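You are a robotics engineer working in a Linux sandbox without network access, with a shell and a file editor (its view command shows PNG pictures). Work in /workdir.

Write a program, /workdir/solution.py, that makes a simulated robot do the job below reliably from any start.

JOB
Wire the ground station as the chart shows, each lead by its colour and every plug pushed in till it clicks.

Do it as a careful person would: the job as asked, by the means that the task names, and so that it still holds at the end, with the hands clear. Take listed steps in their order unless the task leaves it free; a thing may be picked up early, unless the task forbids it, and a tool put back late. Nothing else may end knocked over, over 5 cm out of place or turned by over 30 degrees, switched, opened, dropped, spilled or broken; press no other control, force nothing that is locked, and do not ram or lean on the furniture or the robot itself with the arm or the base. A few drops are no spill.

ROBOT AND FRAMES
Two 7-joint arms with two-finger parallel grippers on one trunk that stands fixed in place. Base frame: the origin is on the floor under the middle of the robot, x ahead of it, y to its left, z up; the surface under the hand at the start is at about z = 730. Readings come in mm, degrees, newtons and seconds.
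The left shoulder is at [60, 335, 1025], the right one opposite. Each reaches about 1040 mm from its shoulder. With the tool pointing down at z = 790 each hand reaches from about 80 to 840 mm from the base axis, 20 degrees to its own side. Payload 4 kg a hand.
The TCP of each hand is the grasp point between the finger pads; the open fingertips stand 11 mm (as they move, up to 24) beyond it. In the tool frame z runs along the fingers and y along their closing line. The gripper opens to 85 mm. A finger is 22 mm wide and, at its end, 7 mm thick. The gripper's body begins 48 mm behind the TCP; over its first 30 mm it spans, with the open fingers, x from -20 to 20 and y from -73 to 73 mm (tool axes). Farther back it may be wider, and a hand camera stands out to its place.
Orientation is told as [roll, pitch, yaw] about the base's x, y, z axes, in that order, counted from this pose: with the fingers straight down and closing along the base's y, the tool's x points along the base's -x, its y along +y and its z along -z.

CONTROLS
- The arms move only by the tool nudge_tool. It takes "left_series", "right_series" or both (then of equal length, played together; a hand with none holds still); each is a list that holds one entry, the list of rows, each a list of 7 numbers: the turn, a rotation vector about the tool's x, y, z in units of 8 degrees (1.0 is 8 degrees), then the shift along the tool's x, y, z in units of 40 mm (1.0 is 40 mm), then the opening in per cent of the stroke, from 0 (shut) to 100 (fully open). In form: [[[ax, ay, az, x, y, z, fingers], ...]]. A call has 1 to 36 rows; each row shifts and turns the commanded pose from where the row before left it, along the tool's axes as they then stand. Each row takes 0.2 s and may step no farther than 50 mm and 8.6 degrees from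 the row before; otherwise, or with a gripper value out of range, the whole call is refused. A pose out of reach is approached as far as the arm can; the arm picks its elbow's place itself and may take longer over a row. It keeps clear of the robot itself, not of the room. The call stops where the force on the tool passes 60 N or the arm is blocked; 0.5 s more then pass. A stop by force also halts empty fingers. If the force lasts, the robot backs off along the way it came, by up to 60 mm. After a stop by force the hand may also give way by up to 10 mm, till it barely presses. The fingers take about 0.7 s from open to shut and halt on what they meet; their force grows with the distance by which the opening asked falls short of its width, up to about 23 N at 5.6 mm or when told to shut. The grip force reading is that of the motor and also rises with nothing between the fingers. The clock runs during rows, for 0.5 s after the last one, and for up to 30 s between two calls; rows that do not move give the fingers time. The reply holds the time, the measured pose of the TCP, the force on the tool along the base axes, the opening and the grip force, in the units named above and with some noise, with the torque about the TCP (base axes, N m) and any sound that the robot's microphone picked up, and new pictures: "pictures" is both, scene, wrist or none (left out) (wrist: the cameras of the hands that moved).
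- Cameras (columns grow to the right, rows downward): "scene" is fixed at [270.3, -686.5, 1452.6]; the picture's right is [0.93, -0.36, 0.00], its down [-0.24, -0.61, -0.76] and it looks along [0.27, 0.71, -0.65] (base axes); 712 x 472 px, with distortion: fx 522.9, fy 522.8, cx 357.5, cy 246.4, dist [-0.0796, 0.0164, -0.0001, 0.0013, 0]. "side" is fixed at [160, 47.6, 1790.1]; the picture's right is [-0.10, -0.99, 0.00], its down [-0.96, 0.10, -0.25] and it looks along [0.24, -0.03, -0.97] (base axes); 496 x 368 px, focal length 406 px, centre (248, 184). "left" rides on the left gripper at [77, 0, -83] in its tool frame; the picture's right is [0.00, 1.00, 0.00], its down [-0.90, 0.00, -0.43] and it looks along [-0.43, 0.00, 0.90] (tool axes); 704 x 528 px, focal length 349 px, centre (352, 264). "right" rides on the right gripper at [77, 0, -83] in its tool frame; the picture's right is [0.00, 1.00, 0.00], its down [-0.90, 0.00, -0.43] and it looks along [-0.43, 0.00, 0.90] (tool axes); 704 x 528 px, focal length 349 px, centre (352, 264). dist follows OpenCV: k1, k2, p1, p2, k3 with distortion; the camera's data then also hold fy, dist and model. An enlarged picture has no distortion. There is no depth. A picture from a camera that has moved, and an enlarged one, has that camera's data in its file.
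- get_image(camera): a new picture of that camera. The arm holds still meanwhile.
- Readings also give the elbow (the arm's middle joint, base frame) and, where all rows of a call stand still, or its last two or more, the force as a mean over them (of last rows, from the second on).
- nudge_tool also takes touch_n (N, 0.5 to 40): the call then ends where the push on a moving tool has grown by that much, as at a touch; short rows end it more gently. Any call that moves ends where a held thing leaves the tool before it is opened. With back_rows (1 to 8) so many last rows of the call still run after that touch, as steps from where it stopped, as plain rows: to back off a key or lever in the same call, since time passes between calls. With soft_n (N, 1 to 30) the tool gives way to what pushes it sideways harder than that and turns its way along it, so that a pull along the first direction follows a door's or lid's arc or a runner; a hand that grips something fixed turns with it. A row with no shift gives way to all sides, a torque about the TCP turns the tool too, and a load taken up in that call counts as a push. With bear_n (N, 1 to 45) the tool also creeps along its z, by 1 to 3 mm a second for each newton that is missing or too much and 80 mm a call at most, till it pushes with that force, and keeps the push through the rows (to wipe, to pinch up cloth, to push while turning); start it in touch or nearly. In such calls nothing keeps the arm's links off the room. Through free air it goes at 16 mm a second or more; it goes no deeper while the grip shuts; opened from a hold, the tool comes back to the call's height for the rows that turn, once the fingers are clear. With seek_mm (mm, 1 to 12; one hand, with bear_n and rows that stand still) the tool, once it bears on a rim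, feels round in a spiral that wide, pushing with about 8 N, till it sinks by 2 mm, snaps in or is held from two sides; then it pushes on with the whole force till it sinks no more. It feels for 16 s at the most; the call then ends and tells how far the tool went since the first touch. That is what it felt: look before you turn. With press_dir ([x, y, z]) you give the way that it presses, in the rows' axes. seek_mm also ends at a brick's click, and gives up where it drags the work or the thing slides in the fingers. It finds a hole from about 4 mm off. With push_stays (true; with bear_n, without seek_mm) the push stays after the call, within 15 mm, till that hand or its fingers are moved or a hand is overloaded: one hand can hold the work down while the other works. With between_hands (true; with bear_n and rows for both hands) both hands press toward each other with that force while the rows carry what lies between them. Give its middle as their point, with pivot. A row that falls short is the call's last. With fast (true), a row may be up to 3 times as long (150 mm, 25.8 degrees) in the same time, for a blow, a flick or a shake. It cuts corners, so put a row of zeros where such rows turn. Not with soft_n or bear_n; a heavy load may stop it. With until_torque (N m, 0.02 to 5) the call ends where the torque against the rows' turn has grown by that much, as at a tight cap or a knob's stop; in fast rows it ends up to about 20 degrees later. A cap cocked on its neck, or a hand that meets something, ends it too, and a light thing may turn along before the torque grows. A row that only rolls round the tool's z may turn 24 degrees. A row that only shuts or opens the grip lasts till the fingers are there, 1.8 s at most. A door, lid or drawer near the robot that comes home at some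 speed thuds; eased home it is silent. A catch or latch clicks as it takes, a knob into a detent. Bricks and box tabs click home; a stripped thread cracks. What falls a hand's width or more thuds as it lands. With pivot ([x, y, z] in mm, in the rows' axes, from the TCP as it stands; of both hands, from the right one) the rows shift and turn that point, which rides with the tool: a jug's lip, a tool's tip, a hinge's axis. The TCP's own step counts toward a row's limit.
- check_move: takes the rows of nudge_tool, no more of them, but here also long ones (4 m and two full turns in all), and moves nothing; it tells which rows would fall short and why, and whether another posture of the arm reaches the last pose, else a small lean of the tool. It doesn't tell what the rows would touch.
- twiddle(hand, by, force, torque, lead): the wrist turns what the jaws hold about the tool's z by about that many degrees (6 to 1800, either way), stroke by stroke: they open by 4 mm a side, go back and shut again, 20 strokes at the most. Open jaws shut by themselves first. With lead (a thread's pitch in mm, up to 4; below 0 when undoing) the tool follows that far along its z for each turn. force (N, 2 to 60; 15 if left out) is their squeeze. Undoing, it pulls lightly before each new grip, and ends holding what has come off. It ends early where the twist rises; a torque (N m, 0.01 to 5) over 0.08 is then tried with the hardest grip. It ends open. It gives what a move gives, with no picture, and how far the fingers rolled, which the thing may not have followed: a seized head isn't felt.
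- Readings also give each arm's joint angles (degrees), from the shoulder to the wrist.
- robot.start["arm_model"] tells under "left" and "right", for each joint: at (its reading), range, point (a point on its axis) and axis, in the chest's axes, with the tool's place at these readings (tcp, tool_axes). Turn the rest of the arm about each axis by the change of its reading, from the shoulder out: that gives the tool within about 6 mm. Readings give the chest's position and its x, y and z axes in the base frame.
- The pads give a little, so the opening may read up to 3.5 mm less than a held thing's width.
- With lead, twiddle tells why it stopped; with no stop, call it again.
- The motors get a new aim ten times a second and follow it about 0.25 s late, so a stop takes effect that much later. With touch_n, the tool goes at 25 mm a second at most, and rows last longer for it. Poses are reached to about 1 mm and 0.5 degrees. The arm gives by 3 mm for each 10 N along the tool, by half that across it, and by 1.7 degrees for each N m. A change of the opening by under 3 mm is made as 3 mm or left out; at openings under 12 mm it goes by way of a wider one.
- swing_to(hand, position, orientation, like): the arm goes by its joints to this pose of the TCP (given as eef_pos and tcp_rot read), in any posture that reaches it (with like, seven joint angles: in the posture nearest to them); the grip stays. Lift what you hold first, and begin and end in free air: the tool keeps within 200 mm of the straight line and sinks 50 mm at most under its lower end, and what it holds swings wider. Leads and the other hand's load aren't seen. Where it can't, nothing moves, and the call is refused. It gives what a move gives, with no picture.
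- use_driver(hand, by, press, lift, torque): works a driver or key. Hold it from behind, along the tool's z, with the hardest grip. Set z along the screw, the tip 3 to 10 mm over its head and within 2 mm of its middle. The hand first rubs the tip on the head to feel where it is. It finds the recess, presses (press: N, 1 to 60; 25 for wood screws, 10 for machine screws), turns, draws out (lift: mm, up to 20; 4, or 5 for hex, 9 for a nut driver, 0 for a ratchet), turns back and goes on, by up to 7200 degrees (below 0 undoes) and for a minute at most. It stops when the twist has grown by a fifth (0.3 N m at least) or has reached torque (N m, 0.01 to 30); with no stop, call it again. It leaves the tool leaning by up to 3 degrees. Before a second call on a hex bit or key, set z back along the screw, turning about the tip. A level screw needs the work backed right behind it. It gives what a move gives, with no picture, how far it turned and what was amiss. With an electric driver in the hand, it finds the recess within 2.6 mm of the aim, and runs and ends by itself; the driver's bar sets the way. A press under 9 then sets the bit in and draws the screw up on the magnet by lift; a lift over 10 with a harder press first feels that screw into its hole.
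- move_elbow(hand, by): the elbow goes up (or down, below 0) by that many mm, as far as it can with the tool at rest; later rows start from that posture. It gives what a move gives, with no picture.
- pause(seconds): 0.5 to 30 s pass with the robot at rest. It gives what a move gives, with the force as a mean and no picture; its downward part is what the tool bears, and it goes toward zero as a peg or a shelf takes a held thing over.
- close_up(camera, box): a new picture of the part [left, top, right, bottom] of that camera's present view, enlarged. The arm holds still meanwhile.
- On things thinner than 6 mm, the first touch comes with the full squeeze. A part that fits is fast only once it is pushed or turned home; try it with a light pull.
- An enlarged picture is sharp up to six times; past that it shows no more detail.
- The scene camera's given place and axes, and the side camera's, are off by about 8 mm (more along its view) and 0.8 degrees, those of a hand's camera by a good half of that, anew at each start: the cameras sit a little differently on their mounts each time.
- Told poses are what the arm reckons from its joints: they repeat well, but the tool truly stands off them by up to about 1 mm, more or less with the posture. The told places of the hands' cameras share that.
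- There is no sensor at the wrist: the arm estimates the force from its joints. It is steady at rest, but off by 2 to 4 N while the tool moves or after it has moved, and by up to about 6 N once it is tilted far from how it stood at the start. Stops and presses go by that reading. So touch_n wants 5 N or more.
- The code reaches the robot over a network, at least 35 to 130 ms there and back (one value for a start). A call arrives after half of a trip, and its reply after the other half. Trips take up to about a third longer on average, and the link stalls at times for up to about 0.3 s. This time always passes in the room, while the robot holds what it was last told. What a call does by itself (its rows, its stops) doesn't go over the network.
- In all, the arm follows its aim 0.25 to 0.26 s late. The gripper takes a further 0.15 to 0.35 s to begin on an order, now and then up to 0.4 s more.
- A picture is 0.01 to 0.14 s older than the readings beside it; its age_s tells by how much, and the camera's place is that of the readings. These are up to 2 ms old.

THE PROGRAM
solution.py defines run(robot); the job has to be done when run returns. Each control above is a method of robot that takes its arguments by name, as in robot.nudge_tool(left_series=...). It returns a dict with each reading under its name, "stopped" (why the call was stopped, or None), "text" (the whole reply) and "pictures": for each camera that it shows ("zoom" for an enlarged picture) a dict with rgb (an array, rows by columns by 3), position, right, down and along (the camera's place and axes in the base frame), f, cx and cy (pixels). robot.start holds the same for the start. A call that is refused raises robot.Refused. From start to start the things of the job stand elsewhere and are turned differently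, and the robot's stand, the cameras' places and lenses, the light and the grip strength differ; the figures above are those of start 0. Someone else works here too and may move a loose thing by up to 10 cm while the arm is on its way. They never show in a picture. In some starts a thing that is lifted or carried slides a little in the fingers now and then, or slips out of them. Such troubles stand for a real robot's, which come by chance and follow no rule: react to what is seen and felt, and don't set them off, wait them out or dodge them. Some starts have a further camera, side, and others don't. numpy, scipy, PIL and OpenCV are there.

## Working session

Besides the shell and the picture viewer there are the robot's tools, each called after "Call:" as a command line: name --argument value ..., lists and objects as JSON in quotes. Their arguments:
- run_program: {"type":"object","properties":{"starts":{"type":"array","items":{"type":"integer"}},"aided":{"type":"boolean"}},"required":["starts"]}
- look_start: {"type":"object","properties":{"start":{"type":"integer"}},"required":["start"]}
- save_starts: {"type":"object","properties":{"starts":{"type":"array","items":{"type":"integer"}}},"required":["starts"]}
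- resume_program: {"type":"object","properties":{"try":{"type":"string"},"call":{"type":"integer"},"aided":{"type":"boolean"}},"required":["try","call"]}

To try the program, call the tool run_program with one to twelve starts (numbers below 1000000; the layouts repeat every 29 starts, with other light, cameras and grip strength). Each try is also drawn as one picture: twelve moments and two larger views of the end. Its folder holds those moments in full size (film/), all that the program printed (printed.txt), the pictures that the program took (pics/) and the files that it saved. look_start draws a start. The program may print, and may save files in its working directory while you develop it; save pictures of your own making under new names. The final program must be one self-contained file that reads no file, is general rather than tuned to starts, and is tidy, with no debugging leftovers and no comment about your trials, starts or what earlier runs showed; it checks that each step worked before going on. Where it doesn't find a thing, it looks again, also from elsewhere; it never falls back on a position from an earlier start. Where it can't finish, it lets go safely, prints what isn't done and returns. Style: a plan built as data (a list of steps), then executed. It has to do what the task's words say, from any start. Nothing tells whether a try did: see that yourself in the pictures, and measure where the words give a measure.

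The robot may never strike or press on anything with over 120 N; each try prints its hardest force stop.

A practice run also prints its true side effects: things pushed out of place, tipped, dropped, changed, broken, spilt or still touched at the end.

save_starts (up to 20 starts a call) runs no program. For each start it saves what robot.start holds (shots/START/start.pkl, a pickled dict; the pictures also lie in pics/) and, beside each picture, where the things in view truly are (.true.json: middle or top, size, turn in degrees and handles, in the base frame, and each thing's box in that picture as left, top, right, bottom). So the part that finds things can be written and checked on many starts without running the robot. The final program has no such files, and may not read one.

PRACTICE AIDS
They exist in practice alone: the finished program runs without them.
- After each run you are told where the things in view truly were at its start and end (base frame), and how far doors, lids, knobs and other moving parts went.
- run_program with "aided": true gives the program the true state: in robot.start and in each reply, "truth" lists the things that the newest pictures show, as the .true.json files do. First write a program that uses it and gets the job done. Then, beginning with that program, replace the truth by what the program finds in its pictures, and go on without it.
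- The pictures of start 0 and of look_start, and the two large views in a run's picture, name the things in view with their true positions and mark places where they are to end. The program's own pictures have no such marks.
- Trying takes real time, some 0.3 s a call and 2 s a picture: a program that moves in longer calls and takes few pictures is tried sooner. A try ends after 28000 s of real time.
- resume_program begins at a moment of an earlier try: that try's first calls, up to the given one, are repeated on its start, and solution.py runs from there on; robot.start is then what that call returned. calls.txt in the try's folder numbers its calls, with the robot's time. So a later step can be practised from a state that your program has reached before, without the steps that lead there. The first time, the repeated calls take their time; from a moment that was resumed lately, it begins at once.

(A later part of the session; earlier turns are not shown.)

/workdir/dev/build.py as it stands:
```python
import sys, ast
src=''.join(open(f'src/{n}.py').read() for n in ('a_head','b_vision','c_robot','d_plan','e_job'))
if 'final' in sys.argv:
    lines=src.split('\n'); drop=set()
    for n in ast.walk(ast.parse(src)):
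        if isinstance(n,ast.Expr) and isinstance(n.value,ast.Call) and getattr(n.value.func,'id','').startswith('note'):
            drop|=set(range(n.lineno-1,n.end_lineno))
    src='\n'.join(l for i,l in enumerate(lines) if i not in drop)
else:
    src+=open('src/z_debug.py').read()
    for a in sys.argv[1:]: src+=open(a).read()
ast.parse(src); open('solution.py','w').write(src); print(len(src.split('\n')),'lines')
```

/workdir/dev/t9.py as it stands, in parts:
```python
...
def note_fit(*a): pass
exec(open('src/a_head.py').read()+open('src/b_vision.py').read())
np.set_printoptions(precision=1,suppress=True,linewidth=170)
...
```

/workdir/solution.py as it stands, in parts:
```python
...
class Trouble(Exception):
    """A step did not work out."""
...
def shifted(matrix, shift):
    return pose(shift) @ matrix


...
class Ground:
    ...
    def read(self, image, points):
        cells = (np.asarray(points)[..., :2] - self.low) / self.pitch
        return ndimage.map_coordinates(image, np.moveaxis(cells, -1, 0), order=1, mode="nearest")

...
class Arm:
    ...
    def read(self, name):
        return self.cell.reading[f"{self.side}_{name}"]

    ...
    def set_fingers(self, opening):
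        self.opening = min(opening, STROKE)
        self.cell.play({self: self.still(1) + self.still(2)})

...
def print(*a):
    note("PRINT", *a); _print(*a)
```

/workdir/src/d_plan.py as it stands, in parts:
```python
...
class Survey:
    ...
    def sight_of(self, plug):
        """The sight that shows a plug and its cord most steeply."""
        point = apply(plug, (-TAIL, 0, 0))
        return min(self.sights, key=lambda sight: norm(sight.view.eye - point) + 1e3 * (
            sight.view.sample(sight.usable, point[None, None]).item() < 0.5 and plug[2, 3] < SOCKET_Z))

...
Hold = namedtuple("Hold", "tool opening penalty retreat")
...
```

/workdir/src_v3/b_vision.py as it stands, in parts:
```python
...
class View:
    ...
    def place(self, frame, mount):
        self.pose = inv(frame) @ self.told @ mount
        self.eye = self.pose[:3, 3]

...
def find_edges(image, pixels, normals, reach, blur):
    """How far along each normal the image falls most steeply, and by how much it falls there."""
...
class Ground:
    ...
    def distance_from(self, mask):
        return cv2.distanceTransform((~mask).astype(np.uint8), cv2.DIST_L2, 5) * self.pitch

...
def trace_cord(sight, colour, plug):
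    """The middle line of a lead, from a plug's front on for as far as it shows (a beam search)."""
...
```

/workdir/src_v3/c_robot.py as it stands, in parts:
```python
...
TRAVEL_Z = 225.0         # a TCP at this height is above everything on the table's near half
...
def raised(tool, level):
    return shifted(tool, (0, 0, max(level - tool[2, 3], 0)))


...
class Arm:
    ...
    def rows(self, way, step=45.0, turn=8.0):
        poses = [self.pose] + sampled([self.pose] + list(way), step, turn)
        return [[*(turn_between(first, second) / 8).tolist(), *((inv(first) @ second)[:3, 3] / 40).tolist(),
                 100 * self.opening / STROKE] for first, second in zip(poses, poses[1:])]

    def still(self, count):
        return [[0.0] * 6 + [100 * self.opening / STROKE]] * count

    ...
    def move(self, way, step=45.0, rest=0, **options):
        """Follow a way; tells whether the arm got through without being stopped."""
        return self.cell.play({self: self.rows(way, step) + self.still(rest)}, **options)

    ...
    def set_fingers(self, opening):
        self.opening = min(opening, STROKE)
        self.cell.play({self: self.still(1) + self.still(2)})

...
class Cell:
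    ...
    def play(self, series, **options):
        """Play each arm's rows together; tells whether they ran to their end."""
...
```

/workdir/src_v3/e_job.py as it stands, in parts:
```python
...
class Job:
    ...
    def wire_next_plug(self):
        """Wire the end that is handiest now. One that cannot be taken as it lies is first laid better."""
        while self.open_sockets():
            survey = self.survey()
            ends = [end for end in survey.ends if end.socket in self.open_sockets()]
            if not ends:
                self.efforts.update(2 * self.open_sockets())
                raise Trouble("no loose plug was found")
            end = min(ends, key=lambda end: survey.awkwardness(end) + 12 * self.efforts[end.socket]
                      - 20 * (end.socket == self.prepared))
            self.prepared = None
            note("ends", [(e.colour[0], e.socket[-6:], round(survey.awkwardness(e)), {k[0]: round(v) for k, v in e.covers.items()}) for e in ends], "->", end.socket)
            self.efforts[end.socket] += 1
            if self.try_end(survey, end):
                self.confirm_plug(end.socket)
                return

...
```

```bash
cd /workdir; for s in 90 119 59; do echo; grep "inspect white\|move .* open 34 (\|WIRED monitor V\|PRINT\|pulled" runs/021_start$s/log.txt | cut -c1-110; done; echo; grep "inspect \|move .* open .. [(\[]\|WIRED \|PRINT\|pulled\|reply stopped.*\(left the\|60\|block\)" runs/021_start58/log.txt | cut -c1-120;  grep -B5 "did not get" runs/021_start58/log.txt | cut -c1-250
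```

```text
[139   236] inspect white [-60.3   7.5   7. ] [-0.2  0.4 -2.3] score 0.98 share 0.82 err [0.  0.  1.7] 1 tilt 
[165   276] inspect white [ -89.  -621.6    7.8] [-0.1  0.4 -2.1] score 1.00 share 1.00 err [-0.6  1.   2.5] -
[204   281] move right lean 0.00 yaw -2.15 cost 5.85 open 34 ([ -80. -625.    6.] -30.00)
[220   330] inspect white [ -79.8 -626.3    7.9] [-0.1  0.3 -6.5] score 1.00 share 1.00 err [-1.3  0.3  2.6] -
[236   335] move right lean -10.00 yaw -6.52 cost 2.35 open 34 ([ -62. -610.    6.] -1.64)
[304   482] inspect white [ -59.6 -611.4    7.6] [-0.1  0.4  6.9] score 1.00 share 1.00 err [-1.1  1.1  2.3] -
[321   491] move right lean -10.00 yaw 6.88 cost 7.49 open 34 ([ -62. -580.    6.] 0.00)
[337   534] inspect white [ -62.7 -580.1    7.5] [ 0.   0.5 15.4] score 1.00 share 1.00 err [-1.1  0.3  2.2] 0
[361   543] move right lean -10.00 yaw 15.45 cost 10.27 open 34 ([ -80. -610.    6.] -30.00)
[377   586] inspect white [ -80.4 -610.6    7.6] [-0.1  0.5 -6.8] score 1.00 share 1.00 err [-1.   1.   2.3] 0
[388   591] move right lean -10.00 yaw -6.82 cost 3.07 open 34 ([ -62. -625.    6.] -11.14)
[404   624] inspect white [ -61.4 -624.8    7.5] [-0.1  0.6 -9.1] score 1.00 share 0.95 err [-1.   0.8  2.2] -
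[421   656] WIRED monitor VIDEO True
[440   685] PRINT All leads are wired.

[134   222] inspect white [-60.8   8.3   6.7] [-0.1  0.5 -2.5] score 0.97 share 0.86 err [1.8 1.5 1.5] 0 tilt 
[161   266] inspect white [ -88.6 -621.8    7.1] [-0.3  0.7 -2. ] score 1.00 share 0.87 err [-0.2  1.5  1.8] -
[202   270] move right lean 0.00 yaw -2.00 cost 5.87 open 34 ([ -80. -625.    6.] -30.00)
[218   320] inspect white [ -81.  -624.7    7.1] [-0.3  0.5 -6.9] score 1.00 share 0.87 err [-0.6  0.6  1.9] -
[233   325] move right lean -10.00 yaw -6.90 cost 2.35 open 34 ([ -62. -610.    6.] -2.48)
[305   472] inspect white [ -59.8 -613.     7.4] [-0.2  0.6  6.1] score 1.00 share 0.99 err [-0.3  1.2  2.2] -
[328   483] move right lean -10.00 yaw 6.13 cost 9.02 open 34 ([ -62. -625.    6.] -30.00)
[344   522] inspect white [ -62.9 -625.1    7.3] [-0.3  0.7 -6.8] score 1.00 share 0.91 err [-0.5  1.2  2.1] -
[370   569] WIRED monitor VIDEO True
[421   645] PRINT All leads are wired.

[129   203] inspect white [-147.3    8.9    7.3] [-0.1  0.6 16.4] score 0.97 share 0.87 err [-1.2 -0.7  1.3] 1
[156   257] inspect white [-125.5 -619.1    7.5] [-0.1  0.5  4.8] score 0.99 share 0.96 err [-1.  -0.5  1.5] -
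[160   257] move right lean -10.00 yaw 4.83 cost 13.71 open 34 ([ -62. -595.    6.] -30.00)
[176   324] inspect white [ -63.2 -595.7    7.5] [-0.1  0.4 -6.6] score 1.00 share 1.00 err [-0.7  0.1  1.5] -
[180   324] move right lean -10.00 yaw -6.60 cost 9.06 open 34 ([ -62. -580.    6.] -30.00)
[250   470] inspect white [ -57.8 -582.7    7.4] [-0.1  0.5 22.3] score 1.00 share 0.99 err [-0.4 -0.2  1.4] 0
[264   494] WIRED monitor VIDEO True
[283   516] PRINT All leads are wired.

[ 26    31] inspect yellow [ -89.4 -190.4    6.4] [  2.    0.3 -20.7] score 0.99 share 0.90 err [-0.2  0.9  0.6] 0 tilt 
[ 50    74] WIRED recorder AV IN True
[ 62    96] inspect yellow [-123.7 -254.     6.7] [ -0.5   0.5 -78.2] score 0.98 share 0.76 err [-2.1  0.1  0.9] -0 tilt
[ 79   136] WIRED receiver AV OUT False
[113   194] inspect white [ -71.3 -475.8    7.5] [-0.2  0.3 -1.7] score 0.99 share 0.87 err [-2.4  0.2  1.7] 0 tilt 90
[117   194] move right lean -22.00 yaw -1.73 cost 15.38 open 33 ([ -62. -610.    6.] -35.00)
[142   250] inspect white [ -62.2 -611.     7.7] [  0.2   0.2 -35.6] score 1.00 share 0.99 err [-1.6 -0.8  1.8] 0 tilt 9
[152   271] PRINT wire_next_plug: the right hand did not get where it was sent
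[169   298] inspect white [-70.7 149.9   6.9] [ 0.1  0.5 34.3] score 0.95 share 0.86 err [-0.6  0.6  1.1] 0 tilt 90
[183   328] WIRED recorder SCREEN True
[204   362] inspect blue [ -97.2 -517.6    6.1] [ 0.1  0.5 20. ] score 0.98 share 1.00 err [-1.8 -0.5  0.2] -0 tilt 90
[219   396] WIRED monitor 12 V True
[240   432] inspect blue [-129.3 -416.3    6.1] [-0.   0.4 46.4] score 0.99 share 1.00 err [-1.7 -0.1  0.3] 0 tilt 90
[253   459] WIRED battery OUT B True
[274   488] inspect white [ -44.4 -611.3    7.2] [  0.    0.4 -17.7] score 0.99 share 1.00 err [-1.9 -0.3  1.4] 0 tilt 9
[288   513] WIRED monitor VIDEO True
[309   545] move right lean 0.00 yaw -69.97 cost 40.02 open 22 [-55.  -95.3   0. ]
[317   564] pulled 2.90 [-54.8 -95.1  -0.4]
[327   579] inspect red [-109.5 -200.9    6. ] [-0.3  0.5 30. ] score 1.00 share 0.99 err [-0.1  0.2  0.1] -0 tilt 90
[341   606] WIRED receiver 12 V True
[353   624] inspect red [-125.4 -377.5    6.3] [ -0.3   0.5 -61.7] score 0.99 share 0.96 err [-1.6 -0.3  0.5] 0 tilt 90
[367   652] WIRED battery OUT A True
[386   678] PRINT All leads are wired.
[143   250] move right lean -30.00 yaw -35.62 cost 10.45 open 34 None
[146   256] hover white [ -61.5 -610.5    7.8] [  0.6   5.4 -35.6] score 0.00 share 0.85 err [-0.9 -0.2  2. ] 0 tilt 90
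[148   261] down [-0.1 -0.4  0.2] 20.80 27.90
[149   265]   text ['right hand out of reach, approached as far as the arm can: row 8 (row 8: joint 4 at its end (1 is at the shoulder); short by 1.0 mm and 4.0 degrees)']
[152   271]   text ['right hand out of reach, approached as far as the arm can: row 1 (row 1: joint 4 at its end (1 is at the shoulder); short by 24.0 mm and 0.0 degrees)']
[152   271] PRINT wire_next_plug: the right hand did not get where it was sent
```

```bash
cd /workdir && sed -i 's/- 20 \* (end.socket == self.prepared)/- 50 * (end.socket == self.prepared)/' src/e_job.py && python3 dev/build.py final && awk 'length>120{print FILENAME": "FNR": "length}' solution.py; python3 -m pyflakes solution.py 2>&1 | head; grep -n "note\|DBG\|truth\|open(" solution.py; python3 - <<'EOF'
import ast,collections
src=open('/workdir/solution.py').read(); t=ast.parse(src)
names=collections.Counter()
for n in ast.walk(t):
    if isinstance(n,ast.Name) and isinstance(n.ctx,ast.Load): names[n.id]+=1
    if isinstance(n,ast.Attribute) and isinstance(n.ctx,ast.Load): names[n.attr]+=1
for n in ast.walk(t):
    if isinstance(n,(ast.FunctionDef,ast.ClassDef)) and not names[n.name]: print('unused def',n.name)
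    if isinstance(n,ast.Attribute) and isinstance(n.ctx,ast.Store) and not names[n.attr]: print('unused attr',n.attr)
    if isinstance(n,ast.FunctionDef):
        st={m.id for m in ast.walk(n) if isinstance(m,ast.Name) and isinstance(m.ctx,ast.Store)}|{a.arg for a in n.args.args}
        ld={m.id for m in ast.walk(n) if isinstance(m,ast.Name) and isinstance(m.ctx,ast.Load)}
        u=st-ld-{'_','self'}
        if u: print(n.name,'unused',u)
for n in t.body:
    if isinstance(n,ast.Assign):
        for g in n.targets:
            if isinstance(g,ast.Name) and not names[g.id]: print('unused const',g.id)
EOF
```

```text
1524 lines
solution.py: 433: 123
solution.py: 488: 122
solution.py: 805: 122
solution.py: 882: 121
solution.py: 906: 124
solution.py: 1012: 121
solution.py: 1087: 121
solution.py: 1159: 121
python3.13: No module named pyflakes
unused def __init__
unused def __init__
unused def __init__
unused def __init__
unused def __init__
unused def __init__
unused def __init__
```

```bash
cd /workdir && for n in 433 488 805 882 906 1012 1087 1159; do sed -n ${n}p solution.py; done
```

```text
            offsets, falls = find_edges(maps[lead.colour], pixels, normals, max(reach * scale, 1.5), max(0.2 * scale, 0.8))
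                                   for sight, shown, where in zip(sights, pixels, chosen)], 0) for name in sights[0].maps}
            self.play({arm: arm.rows([raised(arm.pose, TRAVEL_Z), tool]) + arm.still(1) for arm, tool in targets.items()})
        bare = ndimage.binary_dilation(np.any(list(self.leads.values()), 0), iterations=2) | (ground.maps["table"] > 0.5)
            found.append((None, self.sight_of(anchors[0]), trace_cord(self.sight_of(anchors[0]), colour, anchors[0])[::-1]))
            usable = ((norm(limp[:, 1] - chain[1], axis=1) > 25) & (read(self.inland, swept).min(1) > margins[index] - 5)
                yield Hold(tool, place.opening, place.penalty + 2 * leans.index(lean) + turned / 15, place.retreat), ways
                    kinds.setdefault((*np.round(move.hold.tool[:3, :3].ravel(), 1), round(move.way[0][0, 3] / 30)), move)
```

```bash
cd /workdir && python3 - <<'EOF'
def rep(p,a,b):
    s=open(p).read(); assert s.count(a)==1,(p,a); open(p,'w').write(s.replace(a,b))
rep('src/b_vision.py','''            offsets, falls = find_edges(maps[lead.colour], pixels, normals, max(reach * scale, 1.5), max(0.2 * scale, 0.8))
''','''            offsets, falls = find_edges(maps[lead.colour], pixels, normals, max(reach * scale, 1.5),
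                                        max(0.2 * scale, 0.8))
''')
rep('src/b_vision.py','''for sight, shown, where in zip(sights, pixels, chosen)], 0) for name in sights[0].maps}
''','''for sight, shown, where in zip(sights, pixels, chosen)], 0)
                     for name in sights[0].maps}
''')
rep('src/c_robot.py','''            self.play({arm: arm.rows([raised(arm.pose, TRAVEL_Z), tool]) + arm.still(1) for arm, tool in targets.items()})
''','''            self.play({arm: arm.rows([raised(arm.pose, TRAVEL_Z), tool]) + arm.still(1)
                       for arm, tool in targets.items()})
''')
rep('src/d_plan.py','''        bare = ndimage.binary_dilation(np.any(list(self.leads.values()), 0), iterations=2) | (ground.maps["table"] > 0.5)
        self.inland = ground.distance_from(ndimage.binary_opening(~bare, iterations=5))
''','''        covered = ndimage.binary_dilation(np.any(list(self.leads.values()), 0), iterations=2)
        top = covered | (ground.maps["table"] > 0.5)
        self.inland = ground.distance_from(ndimage.binary_opening(~top, iterations=5))
''')
rep('src/d_plan.py','''            found.append((None, self.sight_of(anchors[0]), trace_cord(self.sight_of(anchors[0]), colour, anchors[0])[::-1]))
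''','''            sight = self.sight_of(anchors[0])
            found.append((None, sight, trace_cord(sight, colour, anchors[0])[::-1]))
''')
rep('src/d_plan.py','''            usable = ((norm(limp[:, 1] - chain[1], axis=1) > 25) & (read(self.inland, swept).min(1) > margins[index] - 5)
''','''            usable = ((norm(limp[:, 1] - chain[1], axis=1) > 25)
                      & (read(self.inland, swept).min(1) > margins[index] - 5)
''')
rep('src/d_plan.py','''                yield Hold(tool, place.opening, place.penalty + 2 * leans.index(lean) + turned / 15, place.retreat), ways
''','''                penalty = place.penalty + 2 * leans.index(lean) + turned / 15
                yield Hold(tool, place.opening, penalty, place.retreat), ways
''')
rep('src/d_plan.py','''                    kinds.setdefault((*np.round(move.hold.tool[:3, :3].ravel(), 1), round(move.way[0][0, 3] / 30)), move)
''','''                    kind = (*np.round(move.hold.tool[:3, :3].ravel(), 1), round(move.way[0][0, 3] / 30))
                    kinds.setdefault(kind, move)
''')
rep('src/c_robot.py','''        self.cell.play({self: self.still(1) + self.still(2)})''','''        self.cell.play({self: self.still(3)})''')
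EOF
python3 dev/build.py final && awk 'length>120{print FILENAME": "FNR": "length}' solution.py; sed -n '/^# -* the job$/,$p' solution.py | sed -n '225,370p'; cp solution.py dev/final_a.py
```

```text
1532 lines
            raise Trouble(f"no way to reach the {end.colour} plug was found")
        with self.handling(move) as arm:
            tool = move.hold.tool
            arm.move([backed(tool, 10)], step=10, touch_n=7)
            arm.move([shifted(tool, (0, 0, -4))], step=2.5, touch_n=6)
            if arm.pose[2, 3] > tool[2, 3] + 4:
                raise Trouble(f"the fingers met something above the {end.colour} cord")
            arm.move([shifted(arm.pose, (0, 0, 1))])
            arm.set_fingers(0)
            start = shifted(arm.pose, (0, 0, 4))
            arm.move([start])
            arm.move([shifted(start, move.target)], step=8, touch_n=10)

    def push_home(self, socket, gap):
        """Take hold of a plug that stands in its socket and push it in; tells whether it clicked."""
        move = self.planner.first_feasible(self.planner.pushing_moves(socket, gap))
        clicks = self.cell.clicks
        if move is not None:
            with self.handling(move) as arm:
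                if arm.move([move.hold.tool], step=8, rest=1, touch_n=7):
                    arm.settle(move.hold.tool)
                    arm.set_fingers(0)
                    idle = arm.force
                    if self.holds(arm, self.wired[socket]):
                        arm.move([shifted(arm.pose, PUSH * (gap + 16))], step=2.5, rest=2, touch_n=32)
                        arm.ease(idle)
        return self.cell.clicks > clicks

    # ------------------------------------------------------------ steps

    def open_sockets(self):
        """The sockets that have no plug yet and are not given up."""
        return [socket for socket in SOCKETS if socket not in self.wired and self.efforts[socket] < MOST_EFFORTS]

    def wire_next_plug(self):
        """Wire the end that is handiest now. One that cannot be taken as it lies is first laid better."""
        while self.open_sockets():
            survey = self.survey()
            ends = [end for end in survey.ends if end.socket in self.open_sockets()]
            if not ends:
                self.efforts.update(2 * self.open_sockets())
                raise Trouble("no loose plug was found")
            end = min(ends, key=lambda end: survey.awkwardness(end) + 12 * self.efforts[end.socket]
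                      - 50 * (end.socket == self.prepared))
            self.prepared = None
            self.efforts[end.socket] += 1
            if self.try_end(survey, end):
                self.confirm_plug(end.socket)
                return

    def try_end(self, survey, end):
        """One move toward wiring an end; tells whether its plug is now in the socket."""
        planner, colour, socket, lead = self.planner, end.colour, end.socket, LEADS[end.colour]
        may_pull = self.pulls[colour] < 3 or self.efforts[socket] % 3 == 0
        move = None
        if end.plug is not None and not (may_pull and survey.is_trapped(end)):
            plug, sight = self.inspect(colour, end.plug)
            places = finger_places(plug, lead, sight)
            places = [place for place in places if place.penalty < (CROWDED if may_pull else places[0].penalty + 30)]
            move = planner.first_feasible(planner.wiring_moves(plug, lead, socket, places))
            if move is None and places:
                spots = survey.resting_places(end, plug, self.spots)
                move = planner.first_feasible(planner.shifting_moves(plug, lead, socket, places[:3], spots))
        if move is None:
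            self.pull_clear(survey, end)
            return False
        with self.handling(move) as arm:
            grip = self.pick(move, colour, plug, sight)
            if move.target is not None:
                self.carry(move, colour, grip, shifted(move.target, (0, 0, 2)))
                self.spots[tuple(move.target[:2, 3])] += 1
                self.prepared = socket
                return False
            self.carry(move, colour, grip, stand_off(socket, lead, grip))
            if self.insert(arm, colour, socket, grip):
                self.home[socket] = None
            self.wired[socket] = colour
        return True

    def confirm_plug(self, socket):
        """See that a plug stands where it stood when it had clicked, and push it home if it does not."""
        for pushes in range(4):
            gap = self.gap_at(socket)
            clicked, seated = socket in self.home, self.home.pop(socket, None)
            if gap is None:
                raise Trouble(f"the {self.wired.pop(socket)} plug is not in {socket}")
            if clicked and gap < HOME and (seated is None or abs(gap - seated) < 0.7):
                self.home[socket] = gap if seated is None else seated
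                self.checked.add(socket)
                return
            if pushes < 3 and (self.push_home(socket, gap) or gap < HOME):
                self.home[socket] = None
        raise Trouble(f"the plug at {socket} did not click")

    def check_socket(self, socket):
        """The last check of a socket; a plug that has come out, or never got in, is wired now."""
        while socket in self.open_sockets():
            self.wire_next_plug()
        if socket in self.wired and socket not in self.checked:
            self.confirm_plug(socket)

    def park(self):
        self.cell.fly({arm: arm.parking for arm in self.cell.arms})


Step = namedtuple("Step", "action arguments tries vital")


def build_plan():
    plan = [Step(Job.find_station, (), 2, True), Step(Job.calibrate_cameras, (), 2, True)]
    plan += [Step(Job.wire_next_plug, (), 6, False) for _ in SOCKETS]
    plan += [Step(Job.check_socket, (socket,), 4, False) for socket in 2 * list(SOCKETS)]
    return plan


def execute(job, step):
    """Try a step till it works; tells whether it did."""
    for _ in range(step.tries):
        try:
            step.action(job, *step.arguments)
            return True
        except Exception as trouble:
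            print(f"{step.action.__name__}: {trouble}")
    return False


def run(robot):
    job = Job(robot)
    for step in build_plan():
        if not execute(job, step) and step.vital:
            break
    execute(job, Step(Job.park, (), 2, False))
    missing = [socket for socket in SOCKETS if socket not in job.home]
    print("Not done, no plug is home at: " + ", ".join(missing) if missing else "All leads are wired.")
```

```bash
cd /workdir && grep -h "pinched\|pulled" runs/01[2-8]_*/log.txt runs/02*/log.txt | awk '{for(i=1;i<=NF;i++) if($i=="pinched"||$i=="pulled") printf "%s %s%s", $i, $(i+1), ($i=="pulled"?"\n":" ")}' | sort | uniq -c; grep -h "PRINT" runs/01[2-8]_*/log.txt runs/02*/log.txt | sed 's/.*PRINT//' | sort | uniq -c | sort -rn | head -20
```

```text
      1 pinched 0.00 pulled 0.00
      3 pinched 2.00 pulled 2.00
      3 pinched 2.30 pulled 2.30
      1 pinched 2.40 pulled 2.40
      2 pinched 2.50 pulled 2.50
      2 pinched 2.70 pulled 2.70
      9 pinched 2.80 pulled 2.80
      2 pinched 2.80 pulled 3.20
      6 pinched 2.90 pulled 2.90
      1 pinched 3.00 pulled 3.00
      2 pinched 3.10 pulled 3.10
      9 pinched 3.20 pulled 3.20
      1 pinched 3.70 pulled 3.30
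      1 pinched 3.70 pulled 3.70
      4 pinched 8.40 pulled 8.40
      6 pinched 8.70 pulled 8.70
      1 pinched 8.80 pulled 2.80
     27 pinched 8.80 pulled 8.80
     63  All leads are wired.
     25  wire_next_plug: the fingers do not hold the white plug
      5  wire_next_plug: the right hand did not get where it was sent
      4  check_socket: the fingers do not hold the white plug
      4  Not done, no plug is home at: monitor VIDEO
      4  35 -44 . .   | . .   | . .  
      2  wire_next_plug: the white plug sits badly in the fingers
      2  wire_next_plug: the white plug is rolled in the fingers
      2  the left arm could not swing: it found no way there; nothing moved
      2  40 -90 BBA3    10 | BBB2,   10 | BBB3,   10 | BBB3,   -5
      2  40 -80 A2A2  | A2A2  | A2A2 
      2  40 -44 . .   | A2A2  | A2A2 
      2  40 -130 A2A2  | A1A2  | A1A2 
      2  35 -80 . .   | A2A2  | A2A2 
      2  35 -44 BBB2     3 | JBB2     3 | JBB2     3 | JBB3,  -19
      2  35 -130 A2A2  | A2A2  | A2A2 
      1  wire_next_plug: the white plug has slipped in the fingers
      1  wire_next_plug: no way to reach the red plug was found
      1  via (560,100)
      1  up [222.9, 162.2, 1373.9] [47.2, 34.0, -12.1, 74.4, 21.3, 65.0, 115.4]
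```

```bash
cd /workdir && python3 - <<'EOF'
def rep(p,a,b):
    s=open(p).read(); assert s.count(a)==1,(p,a); open(p,'w').write(s.replace(a,b))
rep('src/e_job.py','''            arm.set_fingers(0)
            start = shifted(arm.pose, (0, 0, 4))
''','''            arm.set_fingers(0)
            if arm.read("gripper_width") < 1:
                raise Trouble(f"the fingers missed the {end.colour} cord")
            start = shifted(arm.pose, (0, 0, 4))
''')
EOF
python3 dev/build.py final; cp solution.py dev/final_a.py; grep -c "note" solution.py
```

```text
1534 lines
0
```

Call:
run_program --starts '[1022,1024,1025,1028,1031,1032,1033,1035,1036,1037,1038,1042]' --aided false

```text
start 1022: the program ran to its end; ended at 398 s after 245 calls; force stops 0; side effects: none; picture: runs/022_start1022/film.png
truly, at the start (base frame, mm): yellow lead middle [495.0, 192.0, 733.0]; yellow plug middle [581.0, 227.0, 736.0], turned -99.0 degrees; yellow plug middle [566.0, 133.0, 736.0], turned -99.0 degrees; red lead middle [476.0, -8.0, 733.0]; red plug middle [534.0, 61.0, 736.0], turned -72.0 degrees; red plug middle [564.0, -29.0, 736.0], turned -72.0 degrees; blue lead middle [424.0, -206.0, 733.0]; blue plug middle [508.0, -163.0, 736.0], turned -96.0 degrees; blue plug middle [496.0, -267.0, 736.0], turned -96.0 degrees; white lead middle [391.0, -20.0, 732.0]; white plug middle [514.0, 298.0, 736.0], turned -89.0 degrees; white plug middle [530.0, -332.0, 736.0], turned -88.0 degrees
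truly, at the end (base frame, mm): yellow lead middle [535.0, 135.0, 761.0]; yellow plug middle [613.0, 190.0, 770.0], turned -90.0 degrees; yellow plug middle [613.0, 80.0, 770.0], turned -90.0 degrees; red lead middle [536.0, -37.0, 762.0]; red plug middle [611.0, 20.0, 770.0], turned -90.0 degrees; red plug middle [611.0, -95.0, 770.0], turned -90.0 degrees; blue lead middle [536.0, -222.0, 762.0]; blue plug middle [611.0, -155.0, 770.0], turned -90.0 degrees; blue plug middle [611.0, -290.0, 770.0], turned -90.0 degrees; white lead middle [459.0, -44.0, 740.0]; white plug middle [610.0, 250.0, 770.0], turned -90.0 degrees; white plug middle [610.0, -359.0, 771.0], turned -91.0 degrees
All leads are wired.

start 1024: the program ran to its end; ended at 629 s after 384 calls; force stops 0; side effects: none; picture: runs/022_start1024/film.png
truly, at the start (base frame, mm): yellow lead middle [399.0, 182.0, 733.0]; yellow plug middle [478.0, 230.0, 736.0], turned -90.0 degrees; yellow plug middle [479.0, 135.0, 736.0], turned -90.0 degrees; red lead middle [320.0, 77.0, 733.0]; red plug middle [407.0, 99.0, 736.0], turned -108.0 degrees; red plug middle [379.0, 9.0, 736.0], turned -108.0 degrees; blue lead middle [317.0, -164.0, 733.0]; blue plug middle [395.0, -110.0, 736.0], turned -89.0 degrees; blue plug middle [397.0, -215.0, 736.0], turned -89.0 degrees; white lead middle [286.0, 19.0, 732.0]; white plug middle [435.0, 326.0, 736.0], turned -93.0 degrees; white plug middle [398.0, -303.0, 736.0], turned -93.0 degrees
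truly, at the end (base frame, mm): yellow lead middle [435.0, 185.0, 762.0]; yellow plug middle [513.0, 240.0, 770.0], turned -90.0 degrees; yellow plug middle [513.0, 130.0, 770.0], turned -90.0 degrees; red lead middle [436.0, 13.0, 760.0]; red plug middle [511.0, 70.0, 770.0], turned -90.0 degrees; red plug middle [511.0, -45.0, 770.0], turned -90.0 degrees; blue lead middle [436.0, -173.0, 759.0]; blue plug middle [511.0, -105.0, 770.0], turned -90.0 degrees; blue plug middle [511.0, -240.0, 769.0], turned -90.0 degrees; white lead middle [359.0, 2.0, 740.0]; white plug middle [510.0, 300.0, 770.0], turned -90.0 degrees; white plug middle [510.0, -310.0, 770.0], turned -89.0 degrees
wire_next_plug: the white plug sits badly in the fingers
wire_next_plug: the white plug did not enter monitor VIDEO
All leads are wired.

start 1025: the program ran to its end; ended at 439 s after 258 calls; force stops 0; side effects: none; picture: runs/022_start1025/film.png
truly, at the start (base frame, mm): yellow lead middle [384.0, 6.0, 735.0]; yellow plug middle [429.0, 86.0, 737.0], turned -62.0 degrees; yellow plug middle [479.0, -1.0, 736.0], turned -64.0 degrees; red lead middle [363.0, 4.0, 733.0]; red plug middle [454.0, 27.0, 736.0], turned -106.0 degrees; red plug middle [421.0, -63.0, 736.0], turned -106.0 degrees; blue lead middle [393.0, -198.0, 733.0]; blue plug middle [431.0, -111.0, 736.0], turned -58.0 degrees; blue plug middle [488.0, -200.0, 736.0], turned -58.0 degrees; white lead middle [334.0, -74.0, 732.0]; white plug middle [490.0, 232.0, 736.0], turned -94.0 degrees; white plug middle [440.0, -396.0, 736.0], turned -95.0 degrees
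truly, at the end (base frame, mm): yellow lead middle [485.0, 135.0, 763.0]; yellow plug middle [563.0, 190.0, 770.0], turned -90.0 degrees; yellow plug middle [563.0, 80.0, 770.0], turned -90.0 degrees; red lead middle [486.0, -37.0, 762.0]; red plug middle [561.0, 20.0, 770.0], turned -90.0 degrees; red plug middle [561.0, -95.0, 770.0], turned -90.0 degrees; blue lead middle [486.0, -222.0, 762.0]; blue plug middle [561.0, -155.0, 770.0], turned -90.0 degrees; blue plug middle [561.0, -290.0, 770.0], turned -90.0 degrees; white lead middle [407.0, -60.0, 740.0]; white plug middle [560.0, 250.0, 770.0], turned -90.0 degrees; white plug middle [560.0, -360.0, 770.0], turned -90.0 degrees
All leads are wired.

start 1028: the program ran to its end; ended at 431 s after 254 calls; force stops 0; side effects: none; picture: runs/022_start1028/film.png
truly, at the start (base frame, mm): yellow lead middle [387.0, 121.0, 733.0]; yellow plug middle [479.0, 135.0, 736.0], turned -112.0 degrees; yellow plug middle [443.0, 47.0, 736.0], turned -112.0 degrees; red lead middle [398.0, -58.0, 733.0]; red plug middle [475.0, -10.0, 736.0], turned -90.0 degrees; red plug middle [475.0, -106.0, 736.0], turned -90.0 degrees; blue lead middle [348.0, -194.0, 733.0]; blue plug middle [435.0, -177.0, 736.0], turned -116.0 degrees; blue plug middle [407.0, -267.0, 736.0], turned -108.0 degrees; white lead middle [291.0, -123.0, 730.0]; white plug middle [363.0, 211.0, 736.0], turned -79.0 degrees; white plug middle [481.0, -408.0, 736.0], turned -79.0 degrees; wiring chart middle [817.0, 44.0, 863.0], turned -100.0 degrees
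truly, at the end (base frame, mm): yellow lead middle [435.0, 85.0, 763.0]; yellow plug middle [513.0, 140.0, 770.0], turned -90.0 degrees; yellow plug middle [513.0, 30.0, 770.0], turned -90.0 degrees; red lead middle [436.0, -87.0, 763.0]; red plug middle [511.0, -30.0, 770.0], turned -90.0 degrees; red plug middle [511.0, -145.0, 770.0], turned -90.0 degrees; blue lead middle [436.0, -273.0, 762.0]; blue plug middle [511.0, -205.0, 770.0], turned -90.0 degrees; blue plug middle [511.0, -340.0, 770.0], turned -89.0 degrees; white lead middle [357.0, -111.0, 740.0]; white plug middle [510.0, 200.0, 771.0], turned -90.0 degrees; white plug middle [511.0, -410.0, 770.0], turned -90.0 degrees
All leads are wired.

start 1031: the program ran to its end; ended at 408 s after 244 calls; force stops 0; side effects: none; picture: runs/022_start1031/film.png
truly, at the start (base frame, mm): yellow lead middle [473.0, 225.0, 733.0]; yellow plug middle [561.0, 253.0, 736.0], turned -104.0 degrees; yellow plug middle [539.0, 160.0, 736.0], turned -104.0 degrees; red lead middle [497.0, 48.0, 733.0]; red plug middle [587.0, 45.0, 736.0], turned -123.0 degrees; red plug middle [535.0, -34.0, 736.0], turned -123.0 degrees; blue lead middle [414.0, -96.0, 733.0]; blue plug middle [460.0, -13.0, 736.0], turned -63.0 degrees; blue plug middle [508.0, -106.0, 736.0], turned -63.0 degrees; white lead middle [397.0, 90.0, 732.0]; white plug middle [547.0, 396.0, 736.0], turned -94.0 degrees; white plug middle [507.0, -233.0, 736.0], turned -94.0 degrees
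truly, at the end (base frame, mm): yellow lead middle [535.0, 235.0, 762.0]; yellow plug middle [613.0, 290.0, 770.0], turned -90.0 degrees; yellow plug middle [613.0, 180.0, 770.0], turned -90.0 degrees; red lead middle [535.0, 63.0, 765.0]; red plug middle [611.0, 120.0, 770.0], turned -90.0 degrees; red plug middle [610.0, 5.0, 771.0], turned -90.0 degrees; blue lead middle [535.0, -122.0, 763.0]; blue plug middle [611.0, -55.0, 770.0], turned -90.0 degrees; blue plug middle [611.0, -190.0, 770.0], turned -90.0 degrees; white lead middle [462.0, 58.0, 740.0]; white plug middle [610.0, 350.0, 771.0], turned -90.0 degrees; white plug middle [610.0, -259.0, 771.0], turned -91.0 degrees
All leads are wired.

start 1032: the program ran to its end; ended at 402 s after 248 calls; force stops 0; side effects: none; picture: runs/022_start1032/film.png
truly, at the start (base frame, mm): yellow lead middle [400.0, 269.0, 733.0]; yellow plug middle [486.0, 302.0, 736.0], turned -100.0 degrees; yellow plug middle [469.0, 209.0, 736.0], turned -100.0 degrees; red lead middle [411.0, 22.0, 733.0]; red plug middle [480.0, 82.0, 736.0], turned -81.0 degrees; red plug middle [495.0, -12.0, 736.0], turned -81.0 degrees; blue lead middle [329.0, -134.0, 734.0]; blue plug middle [398.0, -69.0, 736.0], turned -80.0 degrees; blue plug middle [416.0, -173.0, 736.0], turned -81.0 degrees; white lead middle [309.0, 37.0, 708.0]; white plug middle [379.0, 376.0, 736.0], turned -71.0 degrees; white plug middle [490.0, -243.0, 736.0], turned -80.0 degrees
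truly, at the end (base frame, mm): yellow lead middle [485.0, 235.0, 762.0]; yellow plug middle [563.0, 290.0, 770.0], turned -90.0 degrees; yellow plug middle [563.0, 180.0, 770.0], turned -90.0 degrees; red lead middle [486.0, 63.0, 762.0]; red plug middle [561.0, 120.0, 770.0], turned -90.0 degrees; red plug middle [561.0, 5.0, 770.0], turned -90.0 degrees; blue lead middle [487.0, -121.0, 756.0]; blue plug middle [561.0, -55.0, 770.0], turned -91.0 degrees; blue plug middle [561.0, -190.0, 770.0], turned -90.0 degrees; white lead middle [449.0, 38.0, 742.0]; white plug middle [560.0, 350.0, 770.0], turned -90.0 degrees; white plug middle [560.0, -260.0, 770.0], turned -90.0 degrees
All leads are wired.

start 1033: the program ran to its end; ended at 399 s after 253 calls; force stops 0; side effects: none; picture: runs/022_start1033/film.png
truly, at the start (base frame, mm): yellow lead middle [420.0, 186.0, 733.0]; yellow plug middle [507.0, 217.0, 736.0], turned -101.0 degrees; yellow plug middle [489.0, 124.0, 736.0], turned -101.0 degrees; red lead middle [473.0, 17.0, 733.0]; red plug middle [557.0, 51.0, 736.0], turned -100.0 degrees; red plug middle [540.0, -43.0, 736.0], turned -100.0 degrees; blue lead middle [494.0, -157.0, 733.0]; blue plug middle [580.0, -117.0, 736.0], turned -99.0 degrees; blue plug middle [563.0, -221.0, 736.0], turned -99.0 degrees; white lead middle [367.0, 66.0, 707.0]; white plug middle [535.0, 372.0, 736.0], turned -86.0 degrees; white plug middle [473.0, -254.0, 736.0], turned -98.0 degrees
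truly, at the end (base frame, mm): yellow lead middle [535.0, 185.0, 760.0]; yellow plug middle [613.0, 240.0, 770.0], turned -90.0 degrees; yellow plug middle [613.0, 130.0, 769.0], turned -90.0 degrees; red lead middle [536.0, 12.0, 761.0]; red plug middle [611.0, 70.0, 770.0], turned -90.0 degrees; red plug middle [611.0, -45.0, 770.0], turned -90.0 degrees; blue lead middle [536.0, -172.0, 760.0]; blue plug middle [611.0, -105.0, 770.0], turned -90.0 degrees; blue plug middle [611.0, -240.0, 770.0], turned -90.0 degrees; white lead middle [462.0, 8.0, 739.0]; white plug middle [610.0, 300.0, 770.0], turned -90.0 degrees; white plug middle [610.0, -310.0, 770.0], turned -90.0 degrees
All leads are wired.

start 1035: the program ran to its end; ended at 574 s after 340 calls; force stops 0; side effects: none; picture: runs/022_start1035/film.png
truly, at the start (base frame, mm): yellow lead middle [539.0, 75.0, 733.0]; yellow plug middle [614.0, 129.0, 736.0], turned -86.0 degrees; yellow plug middle [621.0, 34.0, 736.0], turned -86.0 degrees; red lead middle [461.0, 77.0, 734.0]; red plug middle [552.0, 82.0, 737.0], turned -118.0 degrees; red plug middle [506.0, -2.0, 736.0], turned -119.0 degrees; blue lead middle [537.0, -237.0, 733.0]; blue plug middle [626.0, -204.0, 736.0], turned -103.0 degrees; blue plug middle [602.0, -306.0, 736.0], turned -103.0 degrees; white lead middle [445.0, -121.0, 732.0]; white plug middle [567.0, 198.0, 736.0], turned -88.0 degrees; white plug middle [586.0, -431.0, 736.0], turned -88.0 degrees
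truly, at the end (base frame, mm): yellow lead middle [585.0, 85.0, 763.0]; yellow plug middle [663.0, 140.0, 770.0], turned -90.0 degrees; yellow plug middle [663.0, 30.0, 770.0], turned -90.0 degrees; red lead middle [586.0, -87.0, 758.0]; red plug middle [660.0, -30.0, 769.0], turned -90.0 degrees; red plug middle [661.0, -145.0, 770.0], turned -90.0 degrees; blue lead middle [586.0, -272.0, 761.0]; blue plug middle [661.0, -205.0, 770.0], turned -91.0 degrees; blue plug middle [661.0, -340.0, 770.0], turned -90.0 degrees; white lead middle [508.0, -112.0, 739.0]; white plug middle [660.0, 200.0, 770.0], turned -90.0 degrees; white plug middle [661.0, -410.0, 770.0], turned -90.0 degrees
wire_next_plug: the red plug sits badly in the fingers
the left arm could not swing: it found no way there; nothing moved
the right arm could not swing: it found no way there; nothing moved
All leads are wired.

start 1036: the program ran to its end; ended at 500 s after 296 calls; force stops 0; side effects: none; picture: runs/022_start1036/film.png
truly, at the start (base frame, mm): yellow lead middle [365.0, 159.0, 733.0]; yellow plug middle [428.0, 227.0, 736.0], turned -74.0 degrees; yellow plug middle [454.0, 136.0, 736.0], turned -74.0 degrees; red lead middle [414.0, -58.0, 733.0]; red plug middle [480.0, 5.0, 736.0], turned -78.0 degrees; red plug middle [500.0, -88.0, 736.0], turned -78.0 degrees; blue lead middle [347.0, -136.0, 736.0]; blue plug middle [425.0, -78.0, 737.0], turned -86.0 degrees; blue plug middle [426.0, -183.0, 737.0], turned -84.0 degrees; white lead middle [342.0, -9.0, 731.0]; white plug middle [412.0, 325.0, 736.0], turned -79.0 degrees; white plug middle [529.0, -294.0, 736.0], turned -79.0 degrees
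truly, at the end (base frame, mm): yellow lead middle [485.0, 185.0, 762.0]; yellow plug middle [563.0, 240.0, 770.0], turned -90.0 degrees; yellow plug middle [563.0, 130.0, 770.0], turned -90.0 degrees; red lead middle [485.0, 13.0, 764.0]; red plug middle [561.0, 70.0, 770.0], turned -90.0 degrees; red plug middle [561.0, -45.0, 770.0], turned -90.0 degrees; blue lead middle [486.0, -172.0, 761.0]; blue plug middle [561.0, -105.0, 770.0], turned -90.0 degrees; blue plug middle [561.0, -240.0, 770.0], turned -90.0 degrees; white lead middle [406.0, -9.0, 739.0]; white plug middle [560.0, 300.0, 770.0], turned -90.0 degrees; white plug middle [560.0, -309.0, 770.0], turned -91.0 degrees
All leads are wired.

start 1037: the program ran to its end; ended at 570 s after 343 calls; force stops 0; side effects: none; picture: runs/022_start1037/film.png
truly, at the start (base frame, mm): yellow lead middle [307.0, 165.0, 733.0]; yellow plug middle [369.0, 234.0, 736.0], turned -73.0 degrees; yellow plug middle [397.0, 143.0, 736.0], turned -73.0 degrees; red lead middle [344.0, 2.0, 733.0]; red plug middle [390.0, 80.0, 736.0], turned -63.0 degrees; red plug middle [434.0, -4.0, 736.0], turned -62.0 degrees; blue lead middle [284.0, -201.0, 733.0]; blue plug middle [353.0, -136.0, 736.0], turned -80.0 degrees; blue plug middle [371.0, -239.0, 736.0], turned -80.0 degrees; white lead middle [218.0, -5.0, 713.0]; white plug middle [405.0, 289.0, 736.0], turned -94.0 degrees; white plug middle [301.0, -332.0, 736.0], turned -98.0 degrees; wiring chart middle [732.0, 49.0, 863.0], turned -73.0 degrees
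truly, at the end (base frame, mm): yellow lead middle [385.0, 185.0, 763.0]; yellow plug middle [463.0, 240.0, 770.0], turned -90.0 degrees; yellow plug middle [463.0, 130.0, 770.0], turned -90.0 degrees; red lead middle [386.0, 13.0, 762.0]; red plug middle [461.0, 70.0, 770.0], turned -90.0 degrees; red plug middle [461.0, -45.0, 770.0], turned -90.0 degrees; blue lead middle [386.0, -172.0, 762.0]; blue plug middle [461.0, -105.0, 770.0], turned -90.0 degrees; blue plug middle [461.0, -240.0, 770.0], turned -90.0 degrees; white lead middle [307.0, 0.0, 740.0]; white plug middle [460.0, 300.0, 770.0], turned -89.0 degrees; white plug middle [461.0, -310.0, 770.0], turned -90.0 degrees
wire_next_plug: the left hand did not get where it was sent
All leads are wired.

start 1038: the program ran to its end; ended at 531 s after 321 calls; force stops 0; side effects: none; picture: runs/022_start1038/film.png
truly, at the start (base frame, mm): yellow lead middle [547.0, 269.0, 733.0]; yellow plug middle [623.0, 322.0, 736.0], turned -86.0 degrees; yellow plug middle [629.0, 227.0, 736.0], turned -86.0 degrees; red lead middle [532.0, 100.0, 733.0]; red plug middle [582.0, 175.0, 736.0], turned -65.0 degrees; red plug middle [622.0, 89.0, 736.0], turned -65.0 degrees; blue lead middle [494.0, -56.0, 733.0]; blue plug middle [583.0, -73.0, 736.0], turned -137.0 degrees; blue plug middle [516.0, -150.0, 736.0], turned -135.0 degrees; white lead middle [434.0, 71.0, 732.0]; white plug middle [548.0, 391.0, 736.0], turned -87.0 degrees; white plug middle [582.0, -238.0, 736.0], turned -92.0 degrees
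truly, at the end (base frame, mm): yellow lead middle [585.0, 235.0, 762.0]; yellow plug middle [663.0, 290.0, 770.0], turned -90.0 degrees; yellow plug middle [663.0, 180.0, 770.0], turned -90.0 degrees; red lead middle [585.0, 63.0, 764.0]; red plug middle [661.0, 120.0, 771.0], turned -90.0 degrees; red plug middle [661.0, 5.0, 770.0], turned -90.0 degrees; blue lead middle [586.0, -122.0, 762.0]; blue plug middle [661.0, -55.0, 770.0], turned -90.0 degrees; blue plug middle [661.0, -190.0, 770.0], turned -90.0 degrees; white lead middle [507.0, 52.0, 740.0]; white plug middle [660.0, 350.0, 771.0], turned -90.0 degrees; white plug middle [660.0, -260.0, 770.0], turned -90.0 degrees
the left arm could not swing: it found no way there; nothing moved
the left arm could not swing: it found no way there; nothing moved
the right arm could not swing: it found no way there; nothing moved
All leads are wired.

start 1042: the program ran to its end; ended at 532 s after 314 calls; force stops 0; side effects: none; picture: runs/022_start1042/film.png
truly, at the start (base frame, mm): yellow lead middle [289.0, 223.0, 733.0]; yellow plug middle [352.0, 293.0, 736.0], turned -71.0 degrees; yellow plug middle [377.0, 201.0, 736.0], turned -72.0 degrees; red lead middle [304.0, 93.0, 733.0]; red plug middle [390.0, 122.0, 736.0], turned -103.0 degrees; red plug middle [369.0, 29.0, 736.0], turned -103.0 degrees; blue lead middle [232.0, -62.0, 736.0]; blue plug middle [315.0, -18.0, 737.0], turned -97.0 degrees; blue plug middle [305.0, -122.0, 737.0], turned -96.0 degrees; white lead middle [254.0, 41.0, 732.0]; white plug middle [414.0, 342.0, 736.0], turned -93.0 degrees; white plug middle [372.0, -287.0, 736.0], turned -94.0 degrees; wiring chart middle [691.0, 228.0, 863.0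], turned -87.0 degrees
truly, at the end (base frame, mm): yellow lead middle [385.0, 235.0, 761.0]; yellow plug middle [463.0, 290.0, 770.0], turned -90.0 degrees; yellow plug middle [463.0, 180.0, 770.0], turned -90.0 degrees; red lead middle [385.0, 63.0, 765.0]; red plug middle [460.0, 120.0, 771.0], turned -90.0 degrees; red plug middle [461.0, 5.0, 770.0], turned -90.0 degrees; blue lead middle [386.0, -122.0, 763.0]; blue plug middle [461.0, -55.0, 771.0], turned -90.0 degrees; blue plug middle [461.0, -190.0, 770.0], turned -90.0 degrees; white lead middle [307.0, 44.0, 740.0]; white plug middle [460.0, 350.0, 770.0], turned -90.0 degrees; white plug middle [460.0, -260.0, 770.0], turned -89.0 degrees
All leads are wired.
```

```bash
cd /workdir; ls runs/022_start1024 runs/022_start1024/film; ls runs/022_start1024/pics | tail -4; wc -l runs/022_start1024/calls.txt; sed -n 250,256p runs/022_start1024/calls.txt | cut -c1-200
```

```text
runs/022_start1024:
calls.txt
film
film.png
pics
printed.txt
solution.py

runs/022_start1024/film:
00_0s.png
01_28s.png
02_58s.png
03_97s.png
04_123s.png
05_158s.png
06_199s.png
07_251s.png
08_315s.png
09_415s.png
10_513s.png
11_629s.png
426_zoom.json
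426_zoom.png
428_zoom.json
428_zoom.png
384 runs/022_start1024/calls.txt
250 418.2 s nudge_tool
251 419.6 s nudge_tool
252 421.2 s nudge_tool
253 423.1 s nudge_tool
254 425.3 s nudge_tool
255 425.4 s close_up
256 429.3 s nudge_tool
```

View /workdir/runs/022_start1024/film.png

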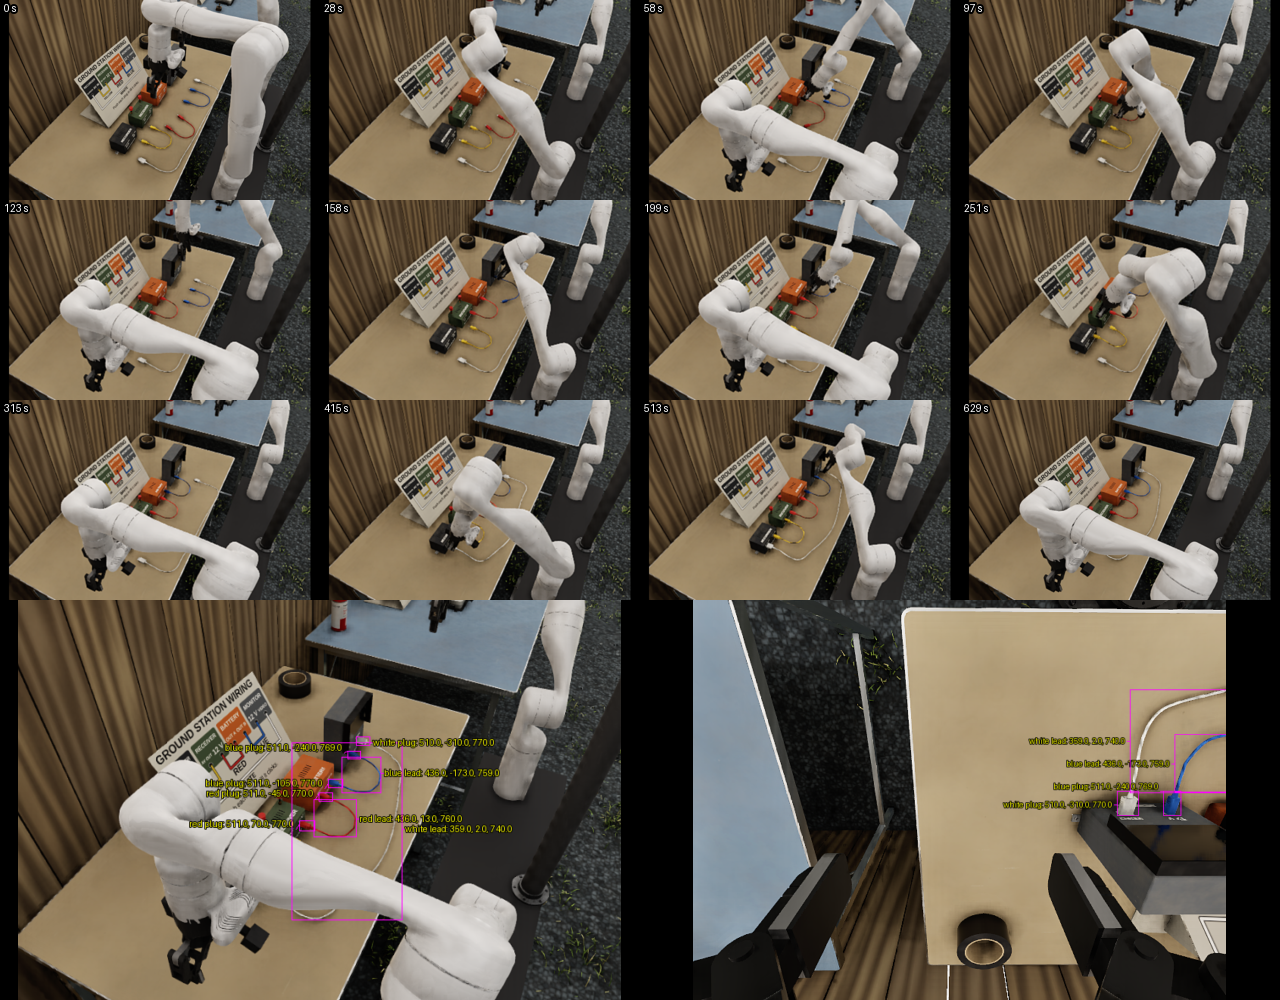

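```bash
cd /workdir && python3 dev/build.py
```

```text
1654 lines
```

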